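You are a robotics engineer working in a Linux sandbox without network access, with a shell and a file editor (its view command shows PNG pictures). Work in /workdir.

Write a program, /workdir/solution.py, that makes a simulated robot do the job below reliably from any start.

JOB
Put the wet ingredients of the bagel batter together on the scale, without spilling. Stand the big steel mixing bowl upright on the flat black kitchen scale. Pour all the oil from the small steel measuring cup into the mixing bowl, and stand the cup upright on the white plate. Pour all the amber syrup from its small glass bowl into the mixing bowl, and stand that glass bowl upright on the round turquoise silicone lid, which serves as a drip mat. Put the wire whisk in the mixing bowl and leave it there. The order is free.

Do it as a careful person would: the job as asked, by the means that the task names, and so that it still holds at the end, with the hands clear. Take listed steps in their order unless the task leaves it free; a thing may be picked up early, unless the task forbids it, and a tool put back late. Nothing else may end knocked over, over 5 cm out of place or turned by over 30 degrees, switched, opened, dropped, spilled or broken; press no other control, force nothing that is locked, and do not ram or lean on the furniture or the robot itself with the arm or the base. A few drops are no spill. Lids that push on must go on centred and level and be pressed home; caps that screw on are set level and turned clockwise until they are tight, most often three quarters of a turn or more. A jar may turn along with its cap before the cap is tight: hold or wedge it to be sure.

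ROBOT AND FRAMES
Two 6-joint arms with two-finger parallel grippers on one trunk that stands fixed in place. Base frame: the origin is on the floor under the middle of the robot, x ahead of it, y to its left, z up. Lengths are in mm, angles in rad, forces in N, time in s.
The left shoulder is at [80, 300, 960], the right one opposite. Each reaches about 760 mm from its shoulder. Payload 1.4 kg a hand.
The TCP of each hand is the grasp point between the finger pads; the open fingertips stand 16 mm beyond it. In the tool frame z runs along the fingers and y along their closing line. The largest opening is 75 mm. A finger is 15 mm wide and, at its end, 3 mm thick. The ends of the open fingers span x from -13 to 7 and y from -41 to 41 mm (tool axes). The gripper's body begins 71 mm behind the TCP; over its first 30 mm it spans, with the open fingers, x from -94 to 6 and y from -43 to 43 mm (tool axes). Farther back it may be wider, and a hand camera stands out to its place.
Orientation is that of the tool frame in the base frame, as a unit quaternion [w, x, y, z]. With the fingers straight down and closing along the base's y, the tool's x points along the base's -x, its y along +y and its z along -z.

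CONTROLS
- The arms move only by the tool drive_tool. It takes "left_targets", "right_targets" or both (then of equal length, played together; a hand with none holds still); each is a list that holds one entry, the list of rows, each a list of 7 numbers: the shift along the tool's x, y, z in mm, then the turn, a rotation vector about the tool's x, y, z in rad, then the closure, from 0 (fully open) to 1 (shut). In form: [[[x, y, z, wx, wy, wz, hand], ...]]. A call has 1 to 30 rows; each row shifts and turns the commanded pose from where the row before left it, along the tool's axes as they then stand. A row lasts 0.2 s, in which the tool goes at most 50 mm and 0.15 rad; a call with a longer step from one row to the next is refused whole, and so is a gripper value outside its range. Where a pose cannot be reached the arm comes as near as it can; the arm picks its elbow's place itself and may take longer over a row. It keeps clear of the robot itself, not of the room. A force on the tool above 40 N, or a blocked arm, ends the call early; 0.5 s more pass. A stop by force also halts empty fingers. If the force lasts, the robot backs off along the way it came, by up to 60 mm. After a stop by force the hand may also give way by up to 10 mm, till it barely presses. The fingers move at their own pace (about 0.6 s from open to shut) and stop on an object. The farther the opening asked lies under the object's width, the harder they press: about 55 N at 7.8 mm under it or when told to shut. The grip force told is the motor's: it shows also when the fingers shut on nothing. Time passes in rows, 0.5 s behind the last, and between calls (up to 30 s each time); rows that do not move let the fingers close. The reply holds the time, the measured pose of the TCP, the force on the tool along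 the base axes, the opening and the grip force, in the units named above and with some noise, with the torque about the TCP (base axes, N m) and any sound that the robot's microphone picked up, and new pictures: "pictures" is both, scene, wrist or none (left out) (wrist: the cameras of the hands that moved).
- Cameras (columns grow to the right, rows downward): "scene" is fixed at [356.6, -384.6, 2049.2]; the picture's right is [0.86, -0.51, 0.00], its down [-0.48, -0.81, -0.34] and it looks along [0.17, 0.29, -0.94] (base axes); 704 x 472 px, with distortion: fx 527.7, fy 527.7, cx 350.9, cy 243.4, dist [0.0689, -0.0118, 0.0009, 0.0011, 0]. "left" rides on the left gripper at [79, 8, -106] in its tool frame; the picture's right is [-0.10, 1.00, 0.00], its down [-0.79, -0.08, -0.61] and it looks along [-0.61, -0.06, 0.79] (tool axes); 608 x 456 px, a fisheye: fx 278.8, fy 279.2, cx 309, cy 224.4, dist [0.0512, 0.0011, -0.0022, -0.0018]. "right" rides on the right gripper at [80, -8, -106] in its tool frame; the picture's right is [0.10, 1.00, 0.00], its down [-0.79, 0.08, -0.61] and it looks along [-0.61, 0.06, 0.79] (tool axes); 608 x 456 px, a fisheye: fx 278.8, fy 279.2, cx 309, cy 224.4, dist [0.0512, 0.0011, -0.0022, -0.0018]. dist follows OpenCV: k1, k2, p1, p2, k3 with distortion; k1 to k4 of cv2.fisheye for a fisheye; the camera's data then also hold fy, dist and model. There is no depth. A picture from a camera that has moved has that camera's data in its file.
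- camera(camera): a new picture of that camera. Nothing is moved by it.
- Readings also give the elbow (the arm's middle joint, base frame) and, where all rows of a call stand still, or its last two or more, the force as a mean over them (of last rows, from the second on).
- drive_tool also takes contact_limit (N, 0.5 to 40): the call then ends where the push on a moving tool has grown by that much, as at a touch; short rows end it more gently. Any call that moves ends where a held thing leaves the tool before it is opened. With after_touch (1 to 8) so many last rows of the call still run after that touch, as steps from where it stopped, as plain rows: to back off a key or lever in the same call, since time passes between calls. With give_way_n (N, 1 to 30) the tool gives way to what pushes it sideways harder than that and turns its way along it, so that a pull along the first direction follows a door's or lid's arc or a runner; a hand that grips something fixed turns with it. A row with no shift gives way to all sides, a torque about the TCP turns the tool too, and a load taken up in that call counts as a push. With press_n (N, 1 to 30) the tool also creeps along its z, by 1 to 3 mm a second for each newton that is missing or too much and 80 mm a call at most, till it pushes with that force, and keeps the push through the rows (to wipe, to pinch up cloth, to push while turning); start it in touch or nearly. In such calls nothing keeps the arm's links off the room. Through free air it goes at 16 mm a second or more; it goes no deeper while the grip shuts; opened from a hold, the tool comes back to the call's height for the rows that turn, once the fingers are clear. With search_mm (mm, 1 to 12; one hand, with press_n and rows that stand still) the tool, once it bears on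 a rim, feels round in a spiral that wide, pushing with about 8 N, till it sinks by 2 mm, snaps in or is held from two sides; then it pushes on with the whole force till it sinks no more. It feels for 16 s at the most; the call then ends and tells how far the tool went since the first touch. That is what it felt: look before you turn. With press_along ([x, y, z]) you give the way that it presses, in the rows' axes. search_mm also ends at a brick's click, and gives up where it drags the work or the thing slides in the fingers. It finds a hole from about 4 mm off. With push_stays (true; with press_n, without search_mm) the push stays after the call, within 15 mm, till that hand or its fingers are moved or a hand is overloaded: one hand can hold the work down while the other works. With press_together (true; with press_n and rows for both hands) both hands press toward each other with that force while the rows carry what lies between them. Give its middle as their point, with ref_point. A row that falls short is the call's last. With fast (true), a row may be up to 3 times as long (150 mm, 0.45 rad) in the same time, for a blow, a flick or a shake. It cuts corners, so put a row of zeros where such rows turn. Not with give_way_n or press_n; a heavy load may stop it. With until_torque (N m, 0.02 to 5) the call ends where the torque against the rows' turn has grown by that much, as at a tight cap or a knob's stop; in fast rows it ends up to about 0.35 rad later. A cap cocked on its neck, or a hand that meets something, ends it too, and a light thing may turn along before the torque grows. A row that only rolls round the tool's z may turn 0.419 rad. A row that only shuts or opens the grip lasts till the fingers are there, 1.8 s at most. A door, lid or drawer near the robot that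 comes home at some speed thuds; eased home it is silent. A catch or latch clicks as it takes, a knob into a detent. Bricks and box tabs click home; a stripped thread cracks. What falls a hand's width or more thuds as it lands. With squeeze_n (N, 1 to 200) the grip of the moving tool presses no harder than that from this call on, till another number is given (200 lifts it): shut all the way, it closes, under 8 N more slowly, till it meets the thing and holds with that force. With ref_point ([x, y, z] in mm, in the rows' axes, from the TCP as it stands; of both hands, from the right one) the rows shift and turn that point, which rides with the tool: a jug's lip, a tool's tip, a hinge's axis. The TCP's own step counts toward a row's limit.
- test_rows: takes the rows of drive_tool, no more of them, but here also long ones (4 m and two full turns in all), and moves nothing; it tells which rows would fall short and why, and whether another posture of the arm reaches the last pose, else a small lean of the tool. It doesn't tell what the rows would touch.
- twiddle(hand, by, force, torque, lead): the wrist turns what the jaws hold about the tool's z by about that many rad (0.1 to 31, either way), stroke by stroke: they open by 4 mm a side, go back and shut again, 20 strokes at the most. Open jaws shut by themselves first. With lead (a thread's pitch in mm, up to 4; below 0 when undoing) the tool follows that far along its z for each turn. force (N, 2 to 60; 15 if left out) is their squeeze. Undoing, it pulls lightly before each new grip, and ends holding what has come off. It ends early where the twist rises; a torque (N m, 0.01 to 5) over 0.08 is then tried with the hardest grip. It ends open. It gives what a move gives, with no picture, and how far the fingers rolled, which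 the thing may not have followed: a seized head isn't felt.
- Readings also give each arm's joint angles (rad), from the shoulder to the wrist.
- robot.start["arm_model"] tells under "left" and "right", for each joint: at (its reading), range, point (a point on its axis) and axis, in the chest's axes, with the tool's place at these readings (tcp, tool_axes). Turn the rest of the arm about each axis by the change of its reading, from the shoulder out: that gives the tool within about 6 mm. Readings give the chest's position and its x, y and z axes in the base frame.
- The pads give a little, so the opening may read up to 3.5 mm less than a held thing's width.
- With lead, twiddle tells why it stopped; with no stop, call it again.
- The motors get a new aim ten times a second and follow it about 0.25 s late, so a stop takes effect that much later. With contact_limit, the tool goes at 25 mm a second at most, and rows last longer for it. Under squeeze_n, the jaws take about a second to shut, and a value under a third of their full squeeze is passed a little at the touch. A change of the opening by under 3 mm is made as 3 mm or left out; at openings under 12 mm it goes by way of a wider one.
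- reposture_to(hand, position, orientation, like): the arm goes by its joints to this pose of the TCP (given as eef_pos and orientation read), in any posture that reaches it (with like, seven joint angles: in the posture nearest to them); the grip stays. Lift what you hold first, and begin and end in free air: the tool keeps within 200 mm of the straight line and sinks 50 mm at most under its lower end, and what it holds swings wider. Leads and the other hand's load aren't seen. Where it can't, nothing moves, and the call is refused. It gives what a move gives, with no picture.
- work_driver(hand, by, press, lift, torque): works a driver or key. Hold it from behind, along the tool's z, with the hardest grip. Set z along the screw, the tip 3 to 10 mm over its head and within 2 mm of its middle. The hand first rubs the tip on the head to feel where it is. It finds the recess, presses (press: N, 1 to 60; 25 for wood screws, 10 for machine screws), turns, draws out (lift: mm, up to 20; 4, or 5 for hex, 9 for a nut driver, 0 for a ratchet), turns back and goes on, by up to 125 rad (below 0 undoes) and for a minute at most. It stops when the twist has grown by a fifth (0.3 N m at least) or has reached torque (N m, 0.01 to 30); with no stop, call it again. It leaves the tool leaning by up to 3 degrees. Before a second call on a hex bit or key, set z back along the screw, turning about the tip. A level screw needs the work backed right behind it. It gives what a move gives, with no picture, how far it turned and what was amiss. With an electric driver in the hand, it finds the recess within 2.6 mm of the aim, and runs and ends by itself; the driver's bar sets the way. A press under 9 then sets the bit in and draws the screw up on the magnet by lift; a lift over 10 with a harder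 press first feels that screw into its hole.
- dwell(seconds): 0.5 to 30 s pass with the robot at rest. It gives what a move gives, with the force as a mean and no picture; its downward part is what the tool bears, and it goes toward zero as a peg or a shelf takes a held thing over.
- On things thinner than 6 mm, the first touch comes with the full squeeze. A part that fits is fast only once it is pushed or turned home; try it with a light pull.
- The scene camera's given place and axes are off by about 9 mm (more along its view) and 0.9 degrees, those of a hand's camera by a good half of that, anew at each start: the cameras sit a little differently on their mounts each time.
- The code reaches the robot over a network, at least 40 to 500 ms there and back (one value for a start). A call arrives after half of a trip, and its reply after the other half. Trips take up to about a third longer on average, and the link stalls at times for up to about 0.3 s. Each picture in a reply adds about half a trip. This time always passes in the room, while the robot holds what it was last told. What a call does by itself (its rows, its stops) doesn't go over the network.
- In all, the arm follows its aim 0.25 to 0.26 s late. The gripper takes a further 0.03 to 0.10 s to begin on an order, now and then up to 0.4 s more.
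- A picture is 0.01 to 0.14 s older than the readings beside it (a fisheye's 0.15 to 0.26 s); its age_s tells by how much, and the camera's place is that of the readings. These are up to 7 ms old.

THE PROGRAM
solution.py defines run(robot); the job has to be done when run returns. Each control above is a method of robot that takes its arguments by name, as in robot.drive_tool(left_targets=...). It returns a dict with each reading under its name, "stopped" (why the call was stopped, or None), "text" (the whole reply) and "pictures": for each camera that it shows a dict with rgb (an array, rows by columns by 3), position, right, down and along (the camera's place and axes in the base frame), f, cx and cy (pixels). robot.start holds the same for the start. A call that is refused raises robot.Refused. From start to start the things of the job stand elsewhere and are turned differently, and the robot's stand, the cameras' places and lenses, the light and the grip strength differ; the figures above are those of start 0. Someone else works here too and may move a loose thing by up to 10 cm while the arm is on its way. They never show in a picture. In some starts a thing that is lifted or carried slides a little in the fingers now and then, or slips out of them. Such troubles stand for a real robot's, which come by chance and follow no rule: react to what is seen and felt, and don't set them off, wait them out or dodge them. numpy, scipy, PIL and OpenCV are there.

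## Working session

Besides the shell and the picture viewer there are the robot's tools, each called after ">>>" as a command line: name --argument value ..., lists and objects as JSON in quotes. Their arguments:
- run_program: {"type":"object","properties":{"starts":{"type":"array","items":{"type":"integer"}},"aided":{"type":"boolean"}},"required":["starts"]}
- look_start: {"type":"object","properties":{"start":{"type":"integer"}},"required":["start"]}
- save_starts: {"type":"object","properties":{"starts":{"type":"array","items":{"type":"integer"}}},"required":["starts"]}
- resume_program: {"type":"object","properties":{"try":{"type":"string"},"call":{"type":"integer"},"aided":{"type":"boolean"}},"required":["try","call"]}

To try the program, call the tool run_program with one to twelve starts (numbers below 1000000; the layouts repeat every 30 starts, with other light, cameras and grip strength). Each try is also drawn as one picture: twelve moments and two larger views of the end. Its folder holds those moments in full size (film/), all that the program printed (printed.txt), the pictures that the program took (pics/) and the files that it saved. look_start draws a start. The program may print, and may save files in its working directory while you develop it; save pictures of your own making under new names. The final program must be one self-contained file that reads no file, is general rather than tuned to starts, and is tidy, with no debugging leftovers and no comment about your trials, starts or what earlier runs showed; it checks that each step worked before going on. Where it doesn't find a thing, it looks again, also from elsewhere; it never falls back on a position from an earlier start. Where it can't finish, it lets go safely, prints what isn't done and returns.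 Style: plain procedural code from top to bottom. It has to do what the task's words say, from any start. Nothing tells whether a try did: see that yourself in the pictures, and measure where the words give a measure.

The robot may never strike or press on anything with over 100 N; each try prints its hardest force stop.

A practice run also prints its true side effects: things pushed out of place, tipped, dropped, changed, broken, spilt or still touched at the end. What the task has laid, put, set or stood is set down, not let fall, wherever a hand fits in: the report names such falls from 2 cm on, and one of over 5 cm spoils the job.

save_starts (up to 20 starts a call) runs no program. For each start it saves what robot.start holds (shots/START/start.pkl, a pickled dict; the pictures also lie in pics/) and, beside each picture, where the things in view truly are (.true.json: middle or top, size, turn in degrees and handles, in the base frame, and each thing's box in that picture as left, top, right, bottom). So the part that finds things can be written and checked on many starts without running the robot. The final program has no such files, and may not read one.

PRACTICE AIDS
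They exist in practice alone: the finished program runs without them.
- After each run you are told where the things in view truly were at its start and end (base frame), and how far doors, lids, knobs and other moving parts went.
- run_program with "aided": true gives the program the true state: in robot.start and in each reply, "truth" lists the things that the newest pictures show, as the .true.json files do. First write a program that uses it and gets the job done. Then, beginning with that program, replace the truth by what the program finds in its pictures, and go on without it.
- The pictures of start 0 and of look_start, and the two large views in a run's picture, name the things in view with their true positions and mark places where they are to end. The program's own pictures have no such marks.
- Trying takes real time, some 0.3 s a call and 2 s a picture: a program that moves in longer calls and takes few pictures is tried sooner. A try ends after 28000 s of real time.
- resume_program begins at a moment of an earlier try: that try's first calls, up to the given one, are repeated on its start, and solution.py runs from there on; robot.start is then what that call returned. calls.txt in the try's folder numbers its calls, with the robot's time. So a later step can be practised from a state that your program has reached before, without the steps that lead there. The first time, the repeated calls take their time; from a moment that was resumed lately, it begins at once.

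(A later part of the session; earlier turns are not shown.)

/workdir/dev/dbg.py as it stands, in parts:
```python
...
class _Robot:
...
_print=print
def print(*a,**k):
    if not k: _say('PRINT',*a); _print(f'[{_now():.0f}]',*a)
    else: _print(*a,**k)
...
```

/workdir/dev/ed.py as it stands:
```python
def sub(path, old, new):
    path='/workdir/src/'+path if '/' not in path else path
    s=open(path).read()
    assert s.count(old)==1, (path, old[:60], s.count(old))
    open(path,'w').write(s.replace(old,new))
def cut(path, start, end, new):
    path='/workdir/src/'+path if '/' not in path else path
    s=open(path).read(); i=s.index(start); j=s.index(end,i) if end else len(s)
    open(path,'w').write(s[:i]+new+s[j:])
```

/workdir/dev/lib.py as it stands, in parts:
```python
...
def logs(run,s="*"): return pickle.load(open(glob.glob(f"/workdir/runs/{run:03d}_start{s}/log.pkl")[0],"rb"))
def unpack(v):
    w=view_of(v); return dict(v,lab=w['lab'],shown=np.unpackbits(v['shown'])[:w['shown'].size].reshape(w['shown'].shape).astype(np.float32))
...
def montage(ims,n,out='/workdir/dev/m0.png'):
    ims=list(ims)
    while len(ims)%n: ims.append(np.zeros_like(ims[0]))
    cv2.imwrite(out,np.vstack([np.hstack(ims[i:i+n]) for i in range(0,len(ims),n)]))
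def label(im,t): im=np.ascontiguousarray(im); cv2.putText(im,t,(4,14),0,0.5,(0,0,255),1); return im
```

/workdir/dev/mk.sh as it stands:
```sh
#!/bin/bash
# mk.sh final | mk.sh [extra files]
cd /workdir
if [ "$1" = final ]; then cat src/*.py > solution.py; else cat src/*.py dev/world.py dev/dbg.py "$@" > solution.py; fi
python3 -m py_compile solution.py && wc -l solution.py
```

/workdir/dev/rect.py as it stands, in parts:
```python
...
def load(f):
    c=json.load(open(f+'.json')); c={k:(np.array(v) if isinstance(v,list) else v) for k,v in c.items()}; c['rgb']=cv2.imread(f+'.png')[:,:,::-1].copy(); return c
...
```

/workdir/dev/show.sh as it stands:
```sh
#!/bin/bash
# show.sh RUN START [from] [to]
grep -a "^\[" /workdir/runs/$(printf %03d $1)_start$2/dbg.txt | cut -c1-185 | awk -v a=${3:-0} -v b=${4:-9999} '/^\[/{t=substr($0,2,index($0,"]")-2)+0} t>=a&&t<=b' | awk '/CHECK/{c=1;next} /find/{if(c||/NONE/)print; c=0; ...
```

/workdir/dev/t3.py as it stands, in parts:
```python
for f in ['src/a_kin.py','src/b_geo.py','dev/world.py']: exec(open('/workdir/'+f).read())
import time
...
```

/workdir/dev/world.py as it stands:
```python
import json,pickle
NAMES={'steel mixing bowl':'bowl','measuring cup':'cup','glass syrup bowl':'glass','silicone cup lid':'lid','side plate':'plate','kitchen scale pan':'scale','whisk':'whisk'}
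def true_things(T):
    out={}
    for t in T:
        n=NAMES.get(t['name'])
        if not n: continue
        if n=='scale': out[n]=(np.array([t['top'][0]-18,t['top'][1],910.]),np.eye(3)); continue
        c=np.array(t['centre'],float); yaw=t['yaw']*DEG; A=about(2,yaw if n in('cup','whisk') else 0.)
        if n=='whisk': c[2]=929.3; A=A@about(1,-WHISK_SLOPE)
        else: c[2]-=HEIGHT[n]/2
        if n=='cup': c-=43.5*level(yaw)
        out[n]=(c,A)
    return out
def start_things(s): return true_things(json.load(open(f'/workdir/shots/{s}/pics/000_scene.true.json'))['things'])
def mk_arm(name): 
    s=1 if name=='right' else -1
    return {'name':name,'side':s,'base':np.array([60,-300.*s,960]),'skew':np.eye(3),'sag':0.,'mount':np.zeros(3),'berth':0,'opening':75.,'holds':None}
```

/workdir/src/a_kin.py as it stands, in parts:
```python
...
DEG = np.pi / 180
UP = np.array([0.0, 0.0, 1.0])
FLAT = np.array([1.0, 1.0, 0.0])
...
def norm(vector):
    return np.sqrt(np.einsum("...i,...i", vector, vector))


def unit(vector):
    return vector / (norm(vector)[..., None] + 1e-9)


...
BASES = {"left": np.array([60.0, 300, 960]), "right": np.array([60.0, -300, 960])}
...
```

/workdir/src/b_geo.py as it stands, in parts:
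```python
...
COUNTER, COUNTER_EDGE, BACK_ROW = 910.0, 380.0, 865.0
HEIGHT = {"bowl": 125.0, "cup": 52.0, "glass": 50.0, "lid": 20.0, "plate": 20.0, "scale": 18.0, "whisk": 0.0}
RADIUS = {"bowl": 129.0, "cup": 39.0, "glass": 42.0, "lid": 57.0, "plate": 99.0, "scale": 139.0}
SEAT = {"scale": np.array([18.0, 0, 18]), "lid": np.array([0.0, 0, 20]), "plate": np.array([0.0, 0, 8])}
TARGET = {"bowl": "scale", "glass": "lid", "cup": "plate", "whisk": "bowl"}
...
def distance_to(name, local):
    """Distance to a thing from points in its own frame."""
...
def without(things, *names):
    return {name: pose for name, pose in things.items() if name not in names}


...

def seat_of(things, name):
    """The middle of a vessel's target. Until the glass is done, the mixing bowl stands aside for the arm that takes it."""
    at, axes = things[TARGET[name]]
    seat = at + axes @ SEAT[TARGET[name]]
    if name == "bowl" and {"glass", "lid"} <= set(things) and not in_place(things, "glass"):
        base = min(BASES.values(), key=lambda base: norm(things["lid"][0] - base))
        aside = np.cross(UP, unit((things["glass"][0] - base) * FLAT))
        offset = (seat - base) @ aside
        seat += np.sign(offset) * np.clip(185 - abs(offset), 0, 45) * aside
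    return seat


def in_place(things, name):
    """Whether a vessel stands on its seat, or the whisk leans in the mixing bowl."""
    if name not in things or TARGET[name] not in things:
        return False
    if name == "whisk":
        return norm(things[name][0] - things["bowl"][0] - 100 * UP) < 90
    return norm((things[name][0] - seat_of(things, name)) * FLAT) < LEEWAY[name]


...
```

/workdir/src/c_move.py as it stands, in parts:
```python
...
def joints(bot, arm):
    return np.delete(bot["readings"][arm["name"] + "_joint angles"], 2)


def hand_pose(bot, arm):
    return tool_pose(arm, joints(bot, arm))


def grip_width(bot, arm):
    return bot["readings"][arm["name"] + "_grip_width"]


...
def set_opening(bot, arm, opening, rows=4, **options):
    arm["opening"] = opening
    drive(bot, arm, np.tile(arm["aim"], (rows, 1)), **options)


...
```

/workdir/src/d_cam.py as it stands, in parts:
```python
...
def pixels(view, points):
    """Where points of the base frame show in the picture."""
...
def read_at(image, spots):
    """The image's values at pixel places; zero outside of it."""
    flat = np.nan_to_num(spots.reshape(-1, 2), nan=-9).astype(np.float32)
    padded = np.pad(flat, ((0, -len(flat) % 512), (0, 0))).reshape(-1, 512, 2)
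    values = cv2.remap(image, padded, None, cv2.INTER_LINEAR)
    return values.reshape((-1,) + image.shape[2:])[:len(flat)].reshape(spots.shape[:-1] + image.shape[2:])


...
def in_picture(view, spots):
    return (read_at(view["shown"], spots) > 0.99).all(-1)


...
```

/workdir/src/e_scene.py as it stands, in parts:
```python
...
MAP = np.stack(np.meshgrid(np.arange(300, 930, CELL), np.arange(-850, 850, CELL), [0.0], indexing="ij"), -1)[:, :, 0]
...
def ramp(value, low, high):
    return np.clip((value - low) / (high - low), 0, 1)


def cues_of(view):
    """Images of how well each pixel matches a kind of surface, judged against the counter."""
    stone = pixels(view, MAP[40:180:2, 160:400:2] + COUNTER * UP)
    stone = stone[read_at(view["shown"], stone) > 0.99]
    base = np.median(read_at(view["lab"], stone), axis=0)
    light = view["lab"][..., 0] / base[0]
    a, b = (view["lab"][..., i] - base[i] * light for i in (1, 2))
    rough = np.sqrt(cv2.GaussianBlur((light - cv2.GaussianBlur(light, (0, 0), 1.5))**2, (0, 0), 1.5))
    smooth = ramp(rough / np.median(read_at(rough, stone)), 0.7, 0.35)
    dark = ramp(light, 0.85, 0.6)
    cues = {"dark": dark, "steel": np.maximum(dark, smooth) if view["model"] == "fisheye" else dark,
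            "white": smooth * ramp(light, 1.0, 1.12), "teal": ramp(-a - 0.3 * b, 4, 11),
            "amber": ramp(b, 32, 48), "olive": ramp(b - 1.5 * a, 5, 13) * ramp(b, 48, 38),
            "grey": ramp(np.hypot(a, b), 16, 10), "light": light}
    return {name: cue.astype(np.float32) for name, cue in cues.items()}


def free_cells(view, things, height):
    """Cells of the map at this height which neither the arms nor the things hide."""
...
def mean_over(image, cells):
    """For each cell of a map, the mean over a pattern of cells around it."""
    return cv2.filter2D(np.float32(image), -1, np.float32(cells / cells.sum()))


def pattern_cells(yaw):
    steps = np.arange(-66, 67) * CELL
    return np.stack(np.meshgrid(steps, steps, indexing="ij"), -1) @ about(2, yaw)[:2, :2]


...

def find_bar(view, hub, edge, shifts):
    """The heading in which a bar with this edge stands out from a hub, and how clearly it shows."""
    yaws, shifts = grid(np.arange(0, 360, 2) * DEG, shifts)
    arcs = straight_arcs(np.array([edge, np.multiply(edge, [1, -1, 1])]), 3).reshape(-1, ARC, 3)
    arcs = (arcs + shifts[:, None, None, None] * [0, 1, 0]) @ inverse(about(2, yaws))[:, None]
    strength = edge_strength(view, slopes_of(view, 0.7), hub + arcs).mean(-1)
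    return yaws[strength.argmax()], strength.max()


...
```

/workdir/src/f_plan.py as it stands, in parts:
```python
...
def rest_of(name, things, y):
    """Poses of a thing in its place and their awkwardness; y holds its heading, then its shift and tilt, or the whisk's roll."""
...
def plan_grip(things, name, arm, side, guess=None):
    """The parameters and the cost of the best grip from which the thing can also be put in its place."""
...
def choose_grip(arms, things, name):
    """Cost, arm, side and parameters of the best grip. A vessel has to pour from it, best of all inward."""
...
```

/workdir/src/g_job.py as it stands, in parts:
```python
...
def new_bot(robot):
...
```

```bash
cd /workdir; dev/show.sh 31 1 100 530 | cut -c1-200
```

```text
[101.9] LET_GO right call 40
[101.9]   width 6.8
[112.2]   ** TRUE MOVE bowl [-10.   9. -19.] to [ 631. -114.  928.] {'yaw': 62.0, 'tilt': 0, : [928.0, 1053.0]}
[112.2] TAKE glass call 45
[112.2] GRIP glass 97.6 right 1 [62. 24. 32. 23.]
[133.1]   find radi glass match 0.84 edge 0.71 at [ 807. -250.  910.] err [11.  7.  0.] moved [0. 0. 0.]
[134.9]   sight glass 0.69 shift [-8.  2.  0.] skew [-1.4  1.3  0.1] sag -6.1 err [3. 9. 0.]
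[146.4]   settle 1 calls, off [ 1.3 -1.5  0.5] 0.3 deg
[146.4]   find radi glass match 0.68 edge 0.72 at [ 800. -247.  910.] err [ 4. 10.  0.] moved [1. 1. 0.]
[148.2]   sight glass 0.45 shift [ 7. -5.  0.] skew [-3.1 -0.   1.2] sag -11.7 err [10.  4.  0.]
[159.5]   settle 6 calls, off [-1.2  0.4 -1.5] 0.2 deg
[167.0]   lower 5 calls, left 15.8 lag 42.9
[167.0] PRINT Setback: the fingers did not get down around the glass
[175.6] TAKE glass call 68
[175.6] GRIP glass 113.4 right 1 [61. 24. 25. 23.]
[195.9]   find radi glass match 0.86 edge 0.71 at [ 806. -253.  910.] err [10.  4.  0.] moved [-0.  0.  0.]
[197.8]   sight glass 0.70 shift [-7.  6.  0.] skew [-1.5  1.5  0.4] sag -6.5 err [ 3. 10.  0.]
[210.9]   settle 1 calls, off [ 0.7 -0.4 -0.9] 0.3 deg
[210.9]   find radi glass match 0.71 edge 0.70 at [ 799. -245.  910.] err [ 3. 12.  0.] moved [1. 2. 0.]
[212.5]   sight glass 0.46 shift [12. -5.  0.] skew [-3.  -0.5  0.9] sag -12.3 err [14.  5.  0.]
[217.7]   settle 1 calls, off [ 0.4 -0.1  1.6] 0.3 deg
[222.9]   lower 3 calls, left 24.8 lag 55.2
[222.9] PRINT Setback: the fingers did not get down around the glass
[231.6] TAKE glass call 84
[231.6] GRIP glass 127.6 right -1 [  7.  32.  57. -17.]
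[251.5]   find radi glass match 0.79 edge 0.71 at [ 811. -252.  910.] err [15.  5.  0.] moved [ 0. -0.  0.]
[253.1]   sight glass 0.65 shift [-5. -2.  0.] skew [ 1.2 -0.4  1. ] sag -4.1 err [9. 3. 0.]
[262.2]   settle 1 calls, off [ 0.1  0.8 -2.5] 0.2 deg
[262.2]   find radi glass match 0.62 edge 0.73 at [ 806. -254.  910.] err [10.  3.  0.] moved [0. 0. 0.]
[263.9]   sight glass 0.56 shift [ 2. -2.  0.] skew [ 1.  -0.3  1. ] sag -5.0 err [11.  1.  0.]
[277.2]   settle 8 calls, off [-0.8 -0.2 -0.4] 0.1 deg
[282.8]   lower 3 calls, left 27.2 lag 52.3
[282.8] PRINT Setback: the fingers did not get down around the glass
[291.9]   ** TRUE MOVE glass [7. 2. 0.] to [ 803. -255.  910.] {'yaw': -152.0, 'tilt': 0, : [910.0, 960.0]}
[291.9] TAKE glass call 107
[291.9] GRIP glass 159.1 right -1 [-7. 36. 60.  5.]
[312.0]   find radi glass match 0.77 edge 0.70 at [ 814. -254.  910.] err [11.  1.  0.] moved [-0.  0.  0.]
[313.6]   sight glass 0.64 shift [-1.  1.  0.] skew [ 1.1 -0.2  0.9] sag -4.1 err [10.  3.  0.]
[332.7]   settle 6 calls, off [0.4 0.4 2. ] 0.5 deg
[332.7]   ** TRUE MOVE bowl [-33.  84.  -9.] to [598. -30. 918.] {'yaw': 72.0, 'tilt': 14, : [882.0, 1080.0]}
[332.7]   ** TRUE MOVE cup [15. 12.  0.] to [704.  72. 910.] {'yaw': -6.0, 'tilt': 0, : [910.0, 962.0]}
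[332.7]   find radi glass match 0.52 edge 0.68 at [ 813. -252.  910.] err [10.  3.  0.] moved [0. 1. 0.]
[334.2]   sight glass 0.51 shift [ 5. -3.  0.] skew [ 0.6 -0.3  2.3] sag -7.4 err [16. -0.  0.]
[345.4]   settle 6 calls, off [ 0.2  0.  -1.2] 0.1 deg
[350.4]   lower 3 calls, left 0.6 lag 9.3
[352.5] LET_GO right call 130
[352.5]   width 0.0
[354.6] PRINT Setback: the fingers missed the glass
[363.3]   ** TRUE MOVE glass [ 40. -24.   0.] to [ 843. -279.  910.] {'yaw': -135.0, 'tilt': 1, : [910.0, 961.0]}
[363.3] TAKE bowl call 135
[363.3] GRIP bowl 6.3 right -1 [-40.  33.   0.  -0.]
[387.2]   find radi bowl match 0.72 edge 0.64 at [617. -22. 910.] err [19.  8. -8.] moved [1. 2. 0.]
[388.8]   sight bowl 0.37 shift [-10.  -6.   0.] skew [ 4.1 -1.2  4.6] sag 3.3 err [ 7.  0. -8.]
[400.3]   settle 0 calls, off [-0.9  1.6 -1.1] 0.4 deg
[400.3]   find radi bowl match 0.67 edge 0.64 at [607. -28. 910.] err [ 9.  2. -8.] moved [1. 2. 0.]
[405.5]   settle 3 calls, off [-0.3 -0.7  0.1] 0.4 deg
[411.1]   lower 4 calls, left 0.7 lag 5.6
[417.2]   hold bowl 0.68 w 6.7 d 13 change [ 26.  11. -12.] [-6.  8.  3.] eb [7. 4. 4.] after [ -6. -18. -12.] tilt 5->15 {'yaw': 70.0, 'tilt': 14, : [910.0, 1117.0]
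[417.2] PUT right call 152
[417.2]   find radi scale match 0.38 NONE
[429.4]   settle 3 calls, off [0.7 0.1 1.3] 0.3 deg
[430.3]   hold bowl 0.62 w 6.7 d 18 change [ 4. 17. -3.] [-3.  1.  6.] eb [ 16.  -6. -17.] after [  1.  -6. -28.] tilt 4->4 {'yaw': 69.0, 'tilt': 6, : [972.0, 1130.0
[444.4]   settle 8 calls, off [-0.9  0.4 -2.6] 0.5 deg
[449.4]   lower 4 calls, left -0.7 lag -38.4
[452.3] LET_GO right call 172
[452.3]   width 6.7
[463.5]   ** TRUE MOVE bowl [ 10.  -5. -61.] to [ 628. -119.  928.] {'yaw': 67.0, 'tilt': 0, : [928.0, 1053.0]}
[463.5] TAKE glass call 177
[463.5] GRIP glass 141.8 right -1 [ -8.  32.  65. -13.]
[484.6]   find radi glass match 0.87 edge 0.68 at [ 848. -285.  910.] err [ 5. -6.  0.] moved [-0.  0.  0.]
[486.3]   sight glass 0.63 shift [ 6. 11.  0.] skew [ 2.4 -0.1  1.4] sag -3.3 err [11.  4.  0.]
[495.6]   settle 1 calls, off [-0.7  1.8  0.2] 0.4 deg
[495.6]   find radi glass match 0.58 edge 0.68 at [ 855. -275.  910.] err [12.  4.  0.] moved [0. 0. 0.]
[497.4]   sight glass 0.55 shift [ 3. -4.  0.] skew [ 1.6 -0.1  2.2] sag -7.1 err [15.  0.  0.]
[507.3]   settle 5 calls, off [ 0.9 -0.8  1.3] 0.2 deg
[512.6]   lower 3 calls, left 25.7 lag 42.3
[512.6] PRINT Setback: the fingers did not get down around the glass
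[521.6] TAKE cup call 197
[521.6] GRIP cup 32.0 left 1 [23. 32. 16. -0.]
```

```bash
cd /workdir; cat dev/e8.py; cat runs/031_start1/calls.txt | sed -n 58,84p; cat > dev/t57.py <<'EOF'
exec(open('/workdir/dev/lib.py').read())
for s in map(int,sys.argv[1:]):
    try: T=start_things(s)
    except Exception: continue
    for label_,drop in (('bowl on scale',()),('no bowl',('bowl',)),('no bowl/scale',('bowl','scale'))):
        arm=mk_arm('right'); arm['sag']=4.
        U=dict(T); U['bowl']=rest_of('bowl',T,np.zeros(5))[0]
        if 'bowl' in drop: U['bowl']=(np.array([500,900,910.]),np.eye(3))
        if 'scale' in drop: U.pop('scale')
        txt=''
        for side in (1,-1):
            x,c=plan_grip(U,'glass',arm,side); txt+=f" | {side} cost {c:4.0f} {(x[:4]/DEG).round()}"
        print(s,'dist',round(norm((T['glass'][0]-arm['base'])*FLAT)),f'{label_:14}',txt,flush=True)
EOF
export OMP_NUM_THREADS=1 OPENBLAS_NUM_THREADS=1; python3 dev/t57.py 1 10 24 > dev/o1.txt & python3 dev/t57.py 9 23 5 > dev/o2.txt; wait; cat dev/o1.txt dev/o2.txt
```

```text
def run(robot):
    bot=new_bot(robot); r=bot['arms'][1]; print((joints(bot,r)/DEG).round(1), robot.start['right_eef_pos'], robot.start['right_wrist_force'],robot.start['right_ft_torque'])
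    robot.drive_tool(right_targets=[[[0,0,0,0,0,0,1-48/75]]],pictures='both')
    robot.camera(camera='scene')
58 158.3 s drive_tool
59 159.5 s drive_tool
60 161.4 s drive_tool
61 163.1 s drive_tool
62 164.4 s drive_tool
63 165.7 s drive_tool
64 167.0 s drive_tool
65 169.5 s drive_tool
66 174.6 s drive_tool
67 175.6 s reposture_to
68 175.8 s camera
69 190.3 s drive_tool
70 195.9 s drive_tool
71 196.1 s camera
72 197.8 s drive_tool
73 209.6 s drive_tool
74 210.9 s drive_tool
75 211.1 s camera
76 212.5 s drive_tool
77 217.7 s drive_tool
78 219.7 s drive_tool
79 221.4 s drive_tool
80 222.9 s drive_tool
81 225.4 s drive_tool
82 230.6 s drive_tool
83 231.6 s reposture_to
84 231.8 s camera
1 dist 737 bowl on scale   | 1 cost   55 [62. 26. 22. 24.] | -1 cost  153 [-10.  22.  18. -29.]
1 dist 737 no bowl         | 1 cost   31 [43. 36. 29.  6.] | -1 cost   15 [-51.  31.  24.  -4.]
1 dist 737 no bowl/scale   | 1 cost   17 [48. 32. 24.  6.] | -1 cost   13 [-47.  32.  24.  -5.]
10 dist 748 bowl on scale   | 1 cost   43 [58. 29. 36. 19.] | -1 cost   62 [  5.  36.  41. -25.]
10 dist 748 no bowl         | 1 cost   32 [40. 37. 33.  5.] | -1 cost   19 [-44.  31.  27. -10.]
10 dist 748 no bowl/scale   | 1 cost   22 [46. 33. 30.  4.] | -1 cost   18 [-45.  32.  29.  -7.]
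24 dist 747 bowl on scale   | 1 cost   54 [68. 27. 32. 22.] | -1 cost   85 [-5. 26. 51.  1.]
24 dist 747 no bowl         | 1 cost   34 [39. 39. 33. 10.] | -1 cost   21 [-37.  32.  28.  -6.]
24 dist 747 no bowl/scale   | 1 cost   21 [55. 34. 30.  4.] | -1 cost   17 [-33.  32.  28.  -4.]
9 dist 769 bowl on scale   | 1 cost   50 [65. 30. 41. 14.] | -1 cost   67 [ 4. 40. 49. -4.]
9 dist 769 no bowl         | 1 cost   44 [69. 29. 41.  5.] | -1 cost   32 [-21.  30.  37.  -9.]
9 dist 769 no bowl/scale   | 1 cost   37 [51. 32. 38. 11.] | -1 cost   32 [-25.  32.  39.  -9.]
23 dist 765 bowl on scale   | 1 cost   42 [63. 29. 37. 12.] | -1 cost   46 [  2.  29.  40. -20.]
23 dist 765 no bowl         | 1 cost   36 [58. 31. 37.  6.] | -1 cost   30 [-20.  30.  36. -11.]
23 dist 765 no bowl/scale   | 1 cost   34 [52. 32. 37.  8.] | -1 cost   29 [-27.  32.  37.  -8.]
5 dist 767 bowl on scale   | 1 cost   47 [65. 30. 41. 12.] | -1 cost   74 [  9.  36.  46. -16.]
5 dist 767 no bowl         | 1 cost   39 [64. 29. 38.  4.] | -1 cost   34 [-32.  27.  35. -11.]
5 dist 767 no bowl/scale   | 1 cost   36 [53. 31. 37.  9.] | -1 cost   34 [-32.  28.  35. -10.]
```

```bash
cd /workdir; cat > dev/e9.py <<'EOF'

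def run(robot):
    robot=_Robot(robot); bot=new_bot(robot); r=bot['arms'][1]; r['opening']=56
    def shot(tag):
        set_opening(bot,r,56,1,pictures='both'); T=bot['readings'].get('truth',[])
        _print(tag,(joints(bot,r)/DEG).round(1),hand_pose(bot,r)[0].round(),hand_pose(bot,r)[1].round(2).tolist(),grip_width(bot,r),[(t['name'],t['centre'],t['yaw'],t['tilt']) for t in T if t['name'] in('whisk','steel mixing bowl')])
    shot('now')
EOF
dev/mk.sh dev/e9.py
```

```text
1459 solution.py
```

>>> resume_program --try "031_start4" --call 179 --aided true

```text
start 4: the program ran to its end; ended at 472 s after 1 calls; force stops 0; side effects: none; picture: runs/032_start4/film.png
truly, at the start (base frame, mm): steel mixing bowl middle [510.0, -220.0, 972.0], turned -90.0 degrees; kitchen scale pan top [628.0, 40.0, 928.0], turned -90.0 degrees; measuring cup middle [732.0, 260.0, 936.0], turned 0.0 degrees; side plate middle [480.0, 415.0, 920.0], turned -82.0 degrees; glass syrup bowl middle [788.0, -106.0, 935.0], turned 5.0 degrees; silicone cup lid middle [715.0, -274.0, 920.0], turned -8.0 degrees; whisk middle [440.0, 50.0, 937.0], turned 90.0 degrees; baking unit top drawer middle [609.0, 350.0, 723.0], slid to 0.0 (shut 0.0, open 380.0); bowl cupboard drawer middle [609.0, -275.0, 734.0], slid to 0.0 (shut 0.0, open 380.0); kitchen scale tare button middle [524.0, -15.0, 929.0], slid to -0.0 (shut 0.0, open 2.0); kitchen scale middle [610.0, 40.0, 919.0], turned -90.0 degrees
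truly, at the end (base frame, mm): steel mixing bowl middle [627.0, 40.0, 990.0], turned -29.0 degrees; kitchen scale pan top [628.0, 40.0, 928.0], turned -90.0 degrees; measuring cup middle [523.0, 414.0, 942.0], turned -3.0 degrees; side plate middle [480.0, 415.0, 920.0], turned -82.0 degrees; glass syrup bowl middle [710.0, -274.0, 955.0], turned 10.0 degrees; silicone cup lid middle [715.0, -274.0, 920.0], turned -8.0 degrees; whisk middle [596.0, 88.0, 1020.0], turned -55.0 degrees; kitchen scale middle [610.0, 40.0, 919.0], turned -90.0 degrees; kitchen scale tare button middle [524.0, -15.0, 929.0], slid to -0.0 (shut 0.0, open 2.0); pastry brush middle [879.0, 146.0, 914.0], turned 82.0 degrees; lid middle [910.0, 0.0, 1029.0], turned -90.0 degrees; coconut oil jar middle [910.0, 0.0, 971.0], turned -90.0 degrees; baking unit top drawer middle [609.0, 350.0, 723.0], slid to 0.0 (shut 0.0, open 380.0); glass onion flake bowl middle [940.0, 300.0, 929.0], turned -90.0 degrees
truly, parts that move: baking unit top drawer slides from 0 (shut) to 380 (open) mm: 0 at the start, 0 to 0 on the way, 0 at the end; bowl cupboard drawer slides from 0 (shut) to 380 (open) mm: 0 at the start, 0 to 0 on the way, 0 at the end; kitchen scale tare button slides from 0 (shut) to 2 (open) mm: -0 at the start, -0 to -0 on the way, -0 at the end
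now [ 53.7  51.5  65.5 -41.5 124.  -61.1] [ 553.  159. 1092.] [[0.38, -0.04, 0.93], [-0.71, 0.62, 0.32], [-0.59, -0.78, 0.21]] 56.0 [('steel mixing bowl', [627.0, 40.0, 990.0], -29.0, 0), ('whisk', [596.0, 88.0, 1020.0], -55.0, 88)]
```

>>> resume_program --try "031_start4" --call 180 --aided true

```text
start 4: the program ran to its end; ended at 475 s after 1 calls; force stops 0; side effects: whisk is still touched; picture: runs/033_start4/film.png
truly, at the start (base frame, mm): steel mixing bowl middle [510.0, -220.0, 972.0], turned -90.0 degrees; kitchen scale pan top [628.0, 40.0, 928.0], turned -90.0 degrees; measuring cup middle [732.0, 260.0, 936.0], turned 0.0 degrees; side plate middle [480.0, 415.0, 920.0], turned -82.0 degrees; glass syrup bowl middle [788.0, -106.0, 935.0], turned 5.0 degrees; silicone cup lid middle [715.0, -274.0, 920.0], turned -8.0 degrees; whisk middle [440.0, 50.0, 937.0], turned 90.0 degrees; baking unit top drawer middle [609.0, 350.0, 723.0], slid to 0.0 (shut 0.0, open 380.0); bowl cupboard drawer middle [609.0, -275.0, 734.0], slid to 0.0 (shut 0.0, open 380.0); kitchen scale tare button middle [524.0, -15.0, 929.0], slid to -0.0 (shut 0.0, open 2.0); kitchen scale middle [610.0, 40.0, 919.0], turned -90.0 degrees
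truly, at the end (base frame, mm): steel mixing bowl middle [627.0, 40.0, 990.0], turned -29.0 degrees; kitchen scale pan top [628.0, 40.0, 928.0], turned -90.0 degrees; measuring cup middle [523.0, 414.0, 942.0], turned -3.0 degrees; side plate middle [480.0, 415.0, 920.0], turned -82.0 degrees; glass syrup bowl middle [710.0, -274.0, 955.0], turned 10.0 degrees; silicone cup lid middle [715.0, -274.0, 920.0], turned -8.0 degrees; whisk middle [575.0, 65.0, 1027.0], turned -41.0 degrees; pastry brush middle [879.0, 146.0, 914.0], turned 82.0 degrees; lid middle [910.0, 0.0, 1029.0], turned -90.0 degrees; coconut oil jar middle [910.0, 0.0, 971.0], turned -90.0 degrees
truly, parts that move: baking unit top drawer slides from 0 (shut) to 380 (open) mm: 0 at the start, 0 to 0 on the way, 0 at the end; bowl cupboard drawer slides from 0 (shut) to 380 (open) mm: 0 at the start, 0 to 0 on the way, 0 at the end; kitchen scale tare button slides from 0 (shut) to 2 (open) mm: -0 at the start, -0 to -0 on the way, -0 at the end
now [ 53.6  46.9  65.7 -41.5 124.  -60.7] [ 546.  148. 1140.] [[0.4, -0.01, 0.92], [-0.67, 0.68, 0.3], [-0.62, -0.74, 0.27]] 56.0 [('steel mixing bowl', [627.0, 40.0, 990.0], -29.0, 0), ('whisk', [575.0, 65.0, 1027.0], -41.0, 46)]
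```

```bash
cd /workdir; ls runs/032_start4/pics runs/033_start4/pics; python3 - <<'EOF'
import cv2,glob,numpy as np
rows=[]
for r in ('032','033'):
    s=cv2.imread(sorted(glob.glob(f'runs/{r}_start4/pics/*scene.png'))[-1]); w=cv2.imread(sorted(glob.glob(f'runs/{r}_start4/pics/*right.png'))[-1])
    s=cv2.resize(s[150:378,250:554],(608,456),interpolation=cv2.INTER_CUBIC); rows.append(np.hstack([s,w]))
cv2.imwrite('dev/m0.png',np.vstack(rows))
EOF
```

```text
runs/032_start4/pics:
215_right.json
215_right.png
215_scene.json
215_scene.png

runs/033_start4/pics:
217_right.json
217_right.png
217_scene.json
217_scene.png
```

View /workdir/dev/m0.png

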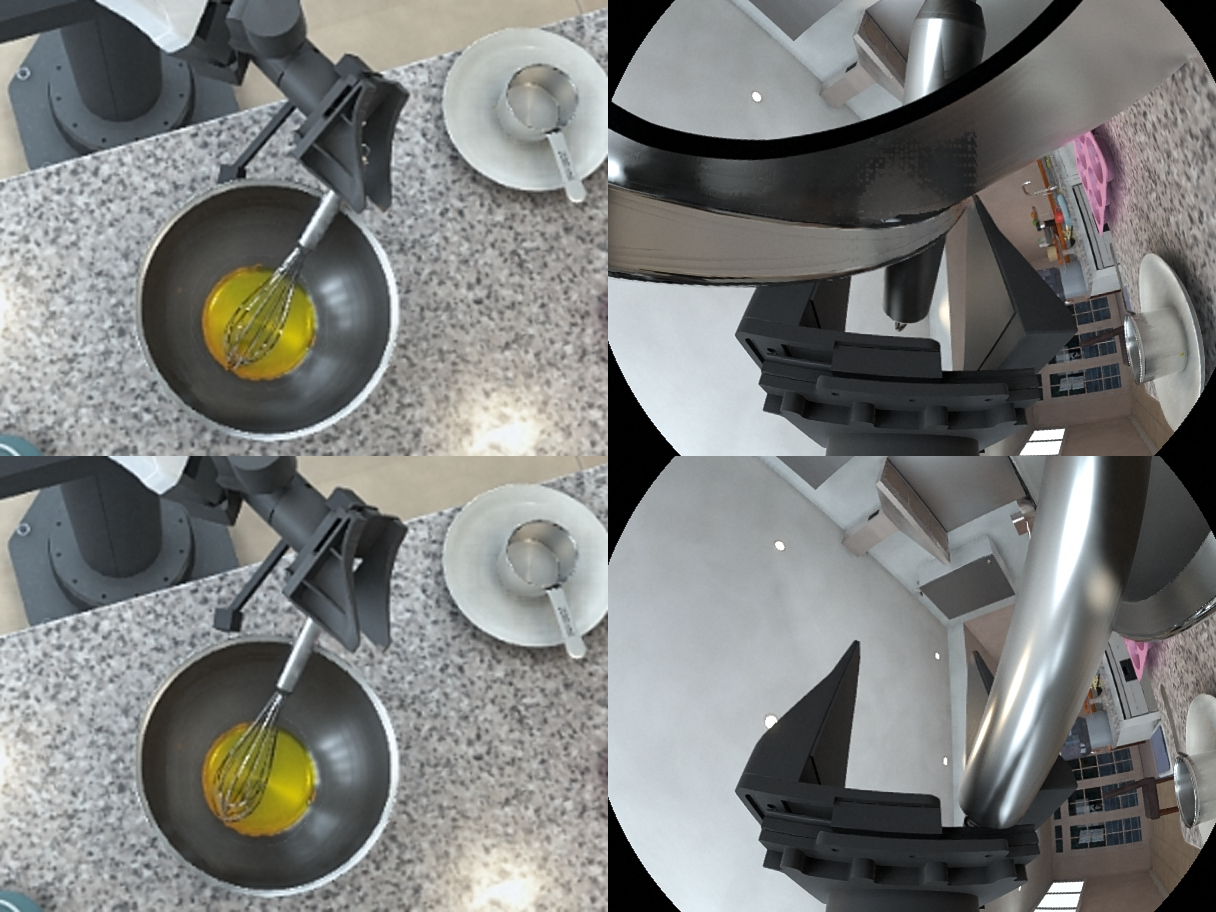

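```bash
cd /workdir; ls shots | tr '\n' ' '; grep -ah "leaning" runs/0{23,26,29,31}_start*/dbg.txt | awk '{print $NF}' | sort -n | tr '\n' ' '; cat > dev/t58.py <<'EOF'
exec(open('/workdir/dev/lib.py').read())
ims=[]
for run,s in ((31,1),(31,24),(31,5),(29,10),(29,20),(29,26)):
    e=[e for e in logs(run,s) if e['kind']=='scene'][0]; v=unpack(e['view'])
    im=read_at(np.ascontiguousarray(v['rgb'][...,::-1]),pixels(v,MAP+COUNTER*UP)); im[read_at(v['shown'],pixels(v,MAP+COUNTER*UP))<0.99]//=3
    ims.append(label(im[::-1,::-1],str(s)))
montage(ims,2); im=cv2.imread('/workdir/dev/m0.png'); cv2.imwrite('/workdir/dev/m0.png',cv2.resize(im,None,fx=1.4,fy=1.4))
EOF
python3 dev/t58.py
```

```text
0 1 10 11 12 13 14 15 16 17 18 19 2 20 21 22 23 24 25 26 27 28 29 30 31 32 34 35 36 37 38 39 4 5 6 7 8 9 0.21 0.21 0.21 0.35 0.43 0.43 0.44 0.45 0.48 0.49 0.5 0.51 0.51 0.52 0.53 0.53 0.55 0.55 0.56 0.57 0.58 0.59 0.59 0.6 0.64 
```

View /workdir/dev/m0.png

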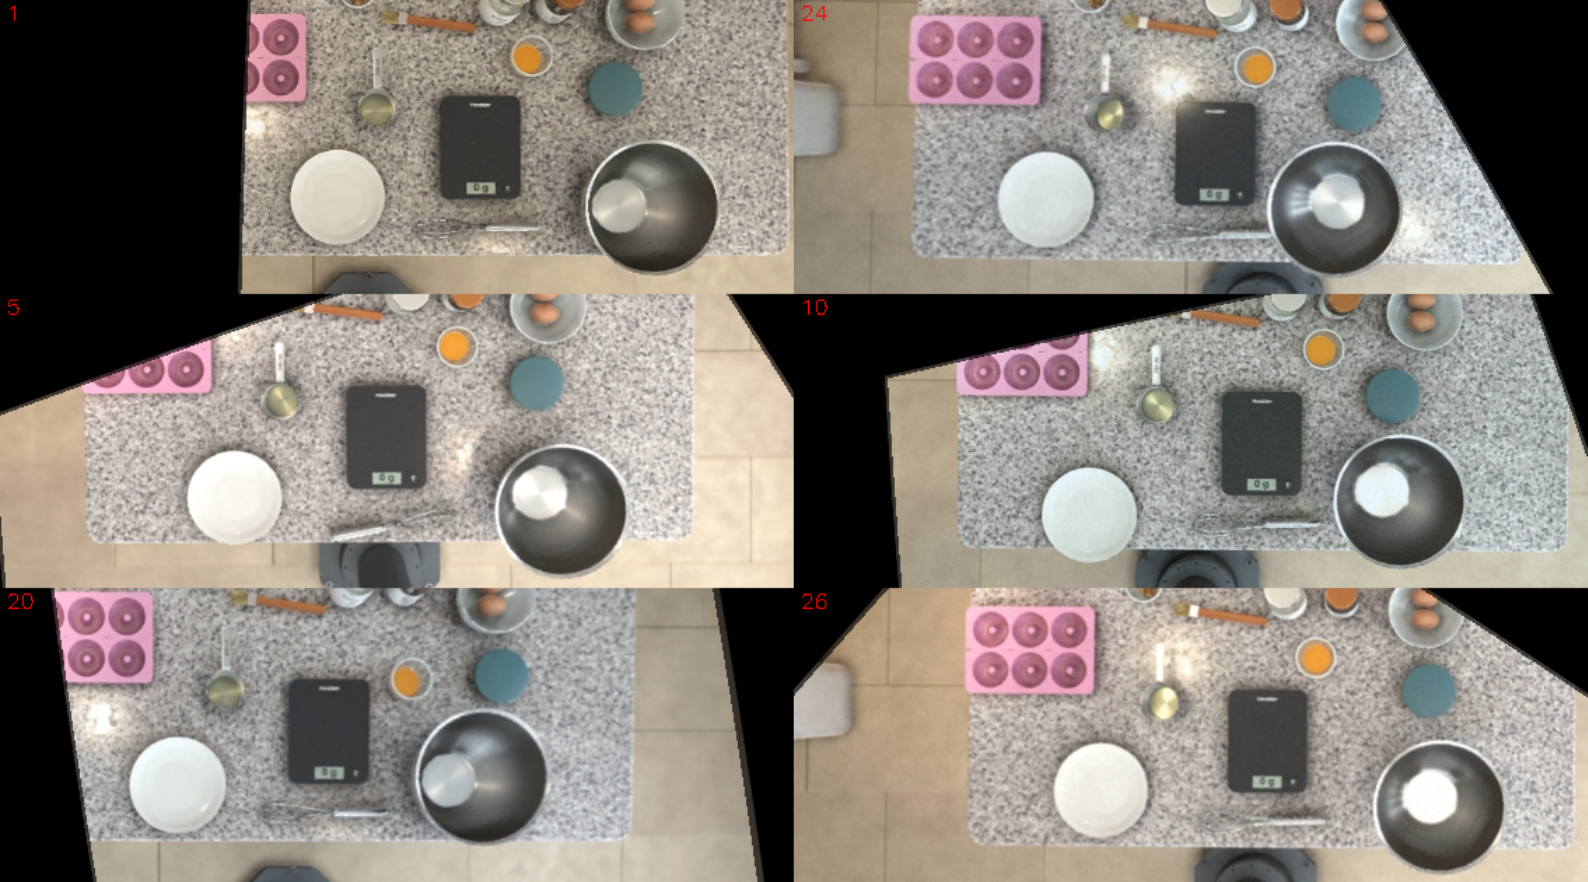

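```bash
cd /workdir; python3 - <<'EOF'
exec(open('dev/ed.py').read())
# the waiting spot
sub('b_geo.py','"scale": 18.0, "whisk": 0.0}','"scale": 18.0, "whisk": 0.0, "spot": 0.0}')
sub('b_geo.py','"plate": 99.0, "scale": 139.0}','"plate": 99.0, "scale": 139.0, "spot": 0.0}')
cut('b_geo.py','def seat_of','def in_place','''def seat_of(things, name):
    """The middle of a vessel's target, or the spot where the mixing bowl has to wait."""
    if name == "bowl" and "spot" in things:
        return things["spot"][0]
    at, axes = things[TARGET[name]]
    return at + axes @ SEAT[TARGET[name]]


''')
sub('e_scene.py','"grey": ramp(np.hypot(a, b), 16, 10), "light": light}','"grey": ramp(np.hypot(a, b), 16, 10), "stone": 1 - smooth, "light": light}')
sub('e_scene.py','def find_bar(','''def find_spot(view, things):
    """The nearest bare stone where the mixing bowl is out of the arm's way to the glass and the lid, or None."""
    base = min(BASES.values(), key=lambda base: norm(things["lid"][0] - base))
    cells = MAP + COUNTER * UP
    stone = read_at(cues_of(view)["stone"], pixels(view, cells)) * free_cells(view, {}, COUNTER)
    stone[~free_cells(view, {"bowl": things["bowl"]}, COUNTER) & in_picture(view, pixels(view, cells))] = 1
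    good = (mean_over(stone, norm(pattern_cells(0)) < 100) > 0.75) & (MAP[..., 0] > COUNTER_EDGE + 110) & (norm(cells - base) < 600)
    for name, (at, axes) in without(things, "bowl").items():
        good &= distance_to(name, (cells - at) @ axes) > 120
        if name in ("glass", "lid"):
            good &= np.abs((cells - base) @ np.cross(UP, unit((at - base) * FLAT))) > 200
    return min(cells[good], key=lambda cell: norm(cell - things["bowl"][0]), default=None)


def find_bar(''')
EOF
cat > dev/t59.py <<'EOF'
exec(open('/workdir/dev/lib.py').read())
seen=set()
for d in sorted(glob.glob('/workdir/runs/0[123]*_start*'),reverse=True):
    s=int(d.split('start')[1])
    if s in seen or s%2!=int(sys.argv[1]) or not os.path.exists(d+'/log.pkl'): continue
    L=[e for e in pickle.load(open(d+'/log.pkl','rb')) if e['kind']=='scene']
    if not L or L[0]['t']>40: continue
    seen.add(s); T=start_things(s); v=unpack(L[0]['view']); spot=find_spot(v,T); arms=[mk_arm('left'),mk_arm('right')]; txt=''
    for a in arms: a['sag']=2.
    for at in (seat_of(T,'bowl'),spot):
        if at is None: continue
        c,arm,side,x=choose_grip(arms,dict(T,bowl=(at,np.eye(3))),'glass'); txt+=f" | {c:4.0f} {side} {(x[:4]/DEG).round() if arm else ''}"
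    if spot is not None:
        c,arm,side,x=choose_grip(arms,dict(T,spot=(spot,np.eye(3))),'bowl'); txt+=f" | bowl there {c:.0f}"
        c,arm,side,x=choose_grip(arms,dict(T,bowl=(spot,np.eye(3)),glass=(seat_of(T,'glass'),np.eye(3))),'bowl'); txt+=f" back {c:.0f}"
    print(s,'y0',T['scale'][0][1],'spot',spot,txt,flush=True)
EOF
export OMP_NUM_THREADS=1 OPENBLAS_NUM_THREADS=1; python3 dev/t59.py 0 > dev/o1.txt 2>&1 & python3 dev/t59.py 1 > dev/o2.txt 2>&1; wait; cat dev/o1.txt dev/o2.txt | sort -n
```

```text
                                                                 ~~~~~~~~~^^^^^
                                                                 ~~~~~~~~~^^^^^
          ~~~~~~~~~~~~~~~~~~~~~~~~~~~~~~~~~~~~~~~~~~~~~~~~~~~~~^~~~~~~~~~~~~~~~~~~~~~~~~~~~~~~~~~~~~~~
          ~~~~~~~~~~~~~~~~~~~~~~~~~~~~~~~~~~~~~~~~~~~~~~~~~~~~~^~~~~~~~~~~~~~~~~~~~~~~~~~~~~~~~~~~~~~~
    seen.add(s); T=start_things(s); v=unpack(L[0]['view']); spot=find_spot(v,T); arms=[mk_arm('left'),mk_arm('right')]; txt=''
    seen.add(s); T=start_things(s); v=unpack(L[0]['view']); spot=find_spot(v,T); arms=[mk_arm('left'),mk_arm('right')]; txt=''
    stone[~free_cells(view, {"bowl": things["bowl"]}, COUNTER) & in_picture(view, pixels(view, cells))] = 1
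    stone[~free_cells(view, {"bowl": things["bowl"]}, COUNTER) & in_picture(view, pixels(view, cells))] = 1
  File "/workdir/dev/t59.py", line 8, in <module>
  File "/workdir/dev/t59.py", line 8, in <module>
  File "/workdir/src/e_scene.py", line 125, in find_spot
  File "/workdir/src/e_scene.py", line 125, in find_spot
Traceback (most recent call last):
Traceback (most recent call last):
ValueError: operands could not be broadcast together with shapes (210,567) (210,) 
ValueError: operands could not be broadcast together with shapes (210,567) (210,) 
```

```bash
cd /workdir; python3 - <<'EOF'
exec(open('dev/ed.py').read())
cut('e_scene.py','    stone = read_at(cues_of(view)["stone"]','    good = (mean','''    stone = read_at(cues_of(view)["stone"] * view["shown"], pixels(view, cells))
    stone[norm(cells - things["bowl"][0]) < 150] = 1
''')
EOF
export OMP_NUM_THREADS=1 OPENBLAS_NUM_THREADS=1; python3 dev/t59.py 0 > dev/o1.txt 2>&1 & python3 dev/t59.py 1 > dev/o2.txt 2>&1; wait; cat dev/o1.txt dev/o2.txt | sort -n
```

```text
0 y0 -60.0 spot [ 591. -541.  910.]  |   19 1 [71. 33. 20.  2.] |   18 1 [62. 34. 20.  5.] | bowl there 4 back 6
1 y0 -160.0 spot [ 558. -613.  910.]  |  149 1 [65. 23. 22. 28.] |   26 -1 [-48.  32.  24.  -4.] | bowl there 5 back 6
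4 y0 40.0 spot [ 543. -481.  910.]  |   37 1 [66. 32. 33.  9.] |   33 1 [61. 33. 32.  7.] | bowl there 5 back 5
5 y0 40.0 spot [ 492. -487.  910.]  |   55 1 [59. 30. 38. 20.] |   44 1 [57. 30. 36. 11.] | bowl there 4 back 5
6 y0 90.0 spot [ 516. -484.  910.]  |    9 1 [85. 35. 11. -1.] |    9 1 [83. 35. 11. -1.] | bowl there 5 back 5
7 y0 -60.0 spot [ 510. -535.  910.]  |   34 1 [63. 30. 28.  9.] |   29 1 [56. 30. 26.  6.] | bowl there 5 back 5
8 y0 40.0 spot [ 558. -463.  910.]  |   11 1 [75. 35. 14.  1.] |   11 1 [73. 35. 14.  1.] | bowl there 5 back 5
9 y0 40.0 spot [ 510. -496.  910.]  |   79 1 [57. 32. 45. 26.] |   46 -1 [-23.  32.  38.  -7.] | bowl there 5 back 5
10 y0 -160.0 spot [ 495. -595.  910.]  |  130 1 [58. 22. 23. 29.] |   32 -1 [-45.  31.  27.  -8.] | bowl there 5 back 5
11 y0 -60.0 spot [ 504. -541.  910.]  |   87 1 [62. 29. 38. 27.] |   33 -1 [-38.  31.  28.  -6.] | bowl there 5 back 5
12 y0 -60.0 spot [ 510. -535.  910.]  |    8 1 [102.  35.   1.  -5.] |    7 1 [68. 36.  2. -5.] | bowl there 5 back 5
13 y0 40.0 spot [ 537. -481.  910.]  |    8 1 [90. 35.  7. -4.] |    8 1 [83. 35.  6. -4.] | bowl there 5 back 5
19 y0 -60.0 spot [ 501. -535.  910.]  |    7 1 [106.  35.   3.  -5.] |    7 1 [101.  35.   1.  -5.] | bowl there 5 back 5
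20 y0 140.0 spot [ 546. -445.  910.]  |   14 1 [74. 35. 18.  4.] |   14 1 [74. 35. 19.  3.] | bowl there 5 back 5
23 y0 40.0 spot [ 510. -547.  910.]  |   48 1 [60. 29. 36. 16.] |   42 -1 [-32.  30.  36.  -3.] | bowl there 5 back 5
24 y0 -60.0 spot [ 510. -535.  910.]  |  149 1 [56. 27. 33. 39.] |   33 -1 [-33.  32.  27.  -7.] | bowl there 5 back 5
26 y0 -160.0 spot [ 492. -643.  910.]  |   88 1 [70. 25. 23. 22.] |   23 -1 [-56.  31.  19.  -2.] | bowl there 5 back 6
```

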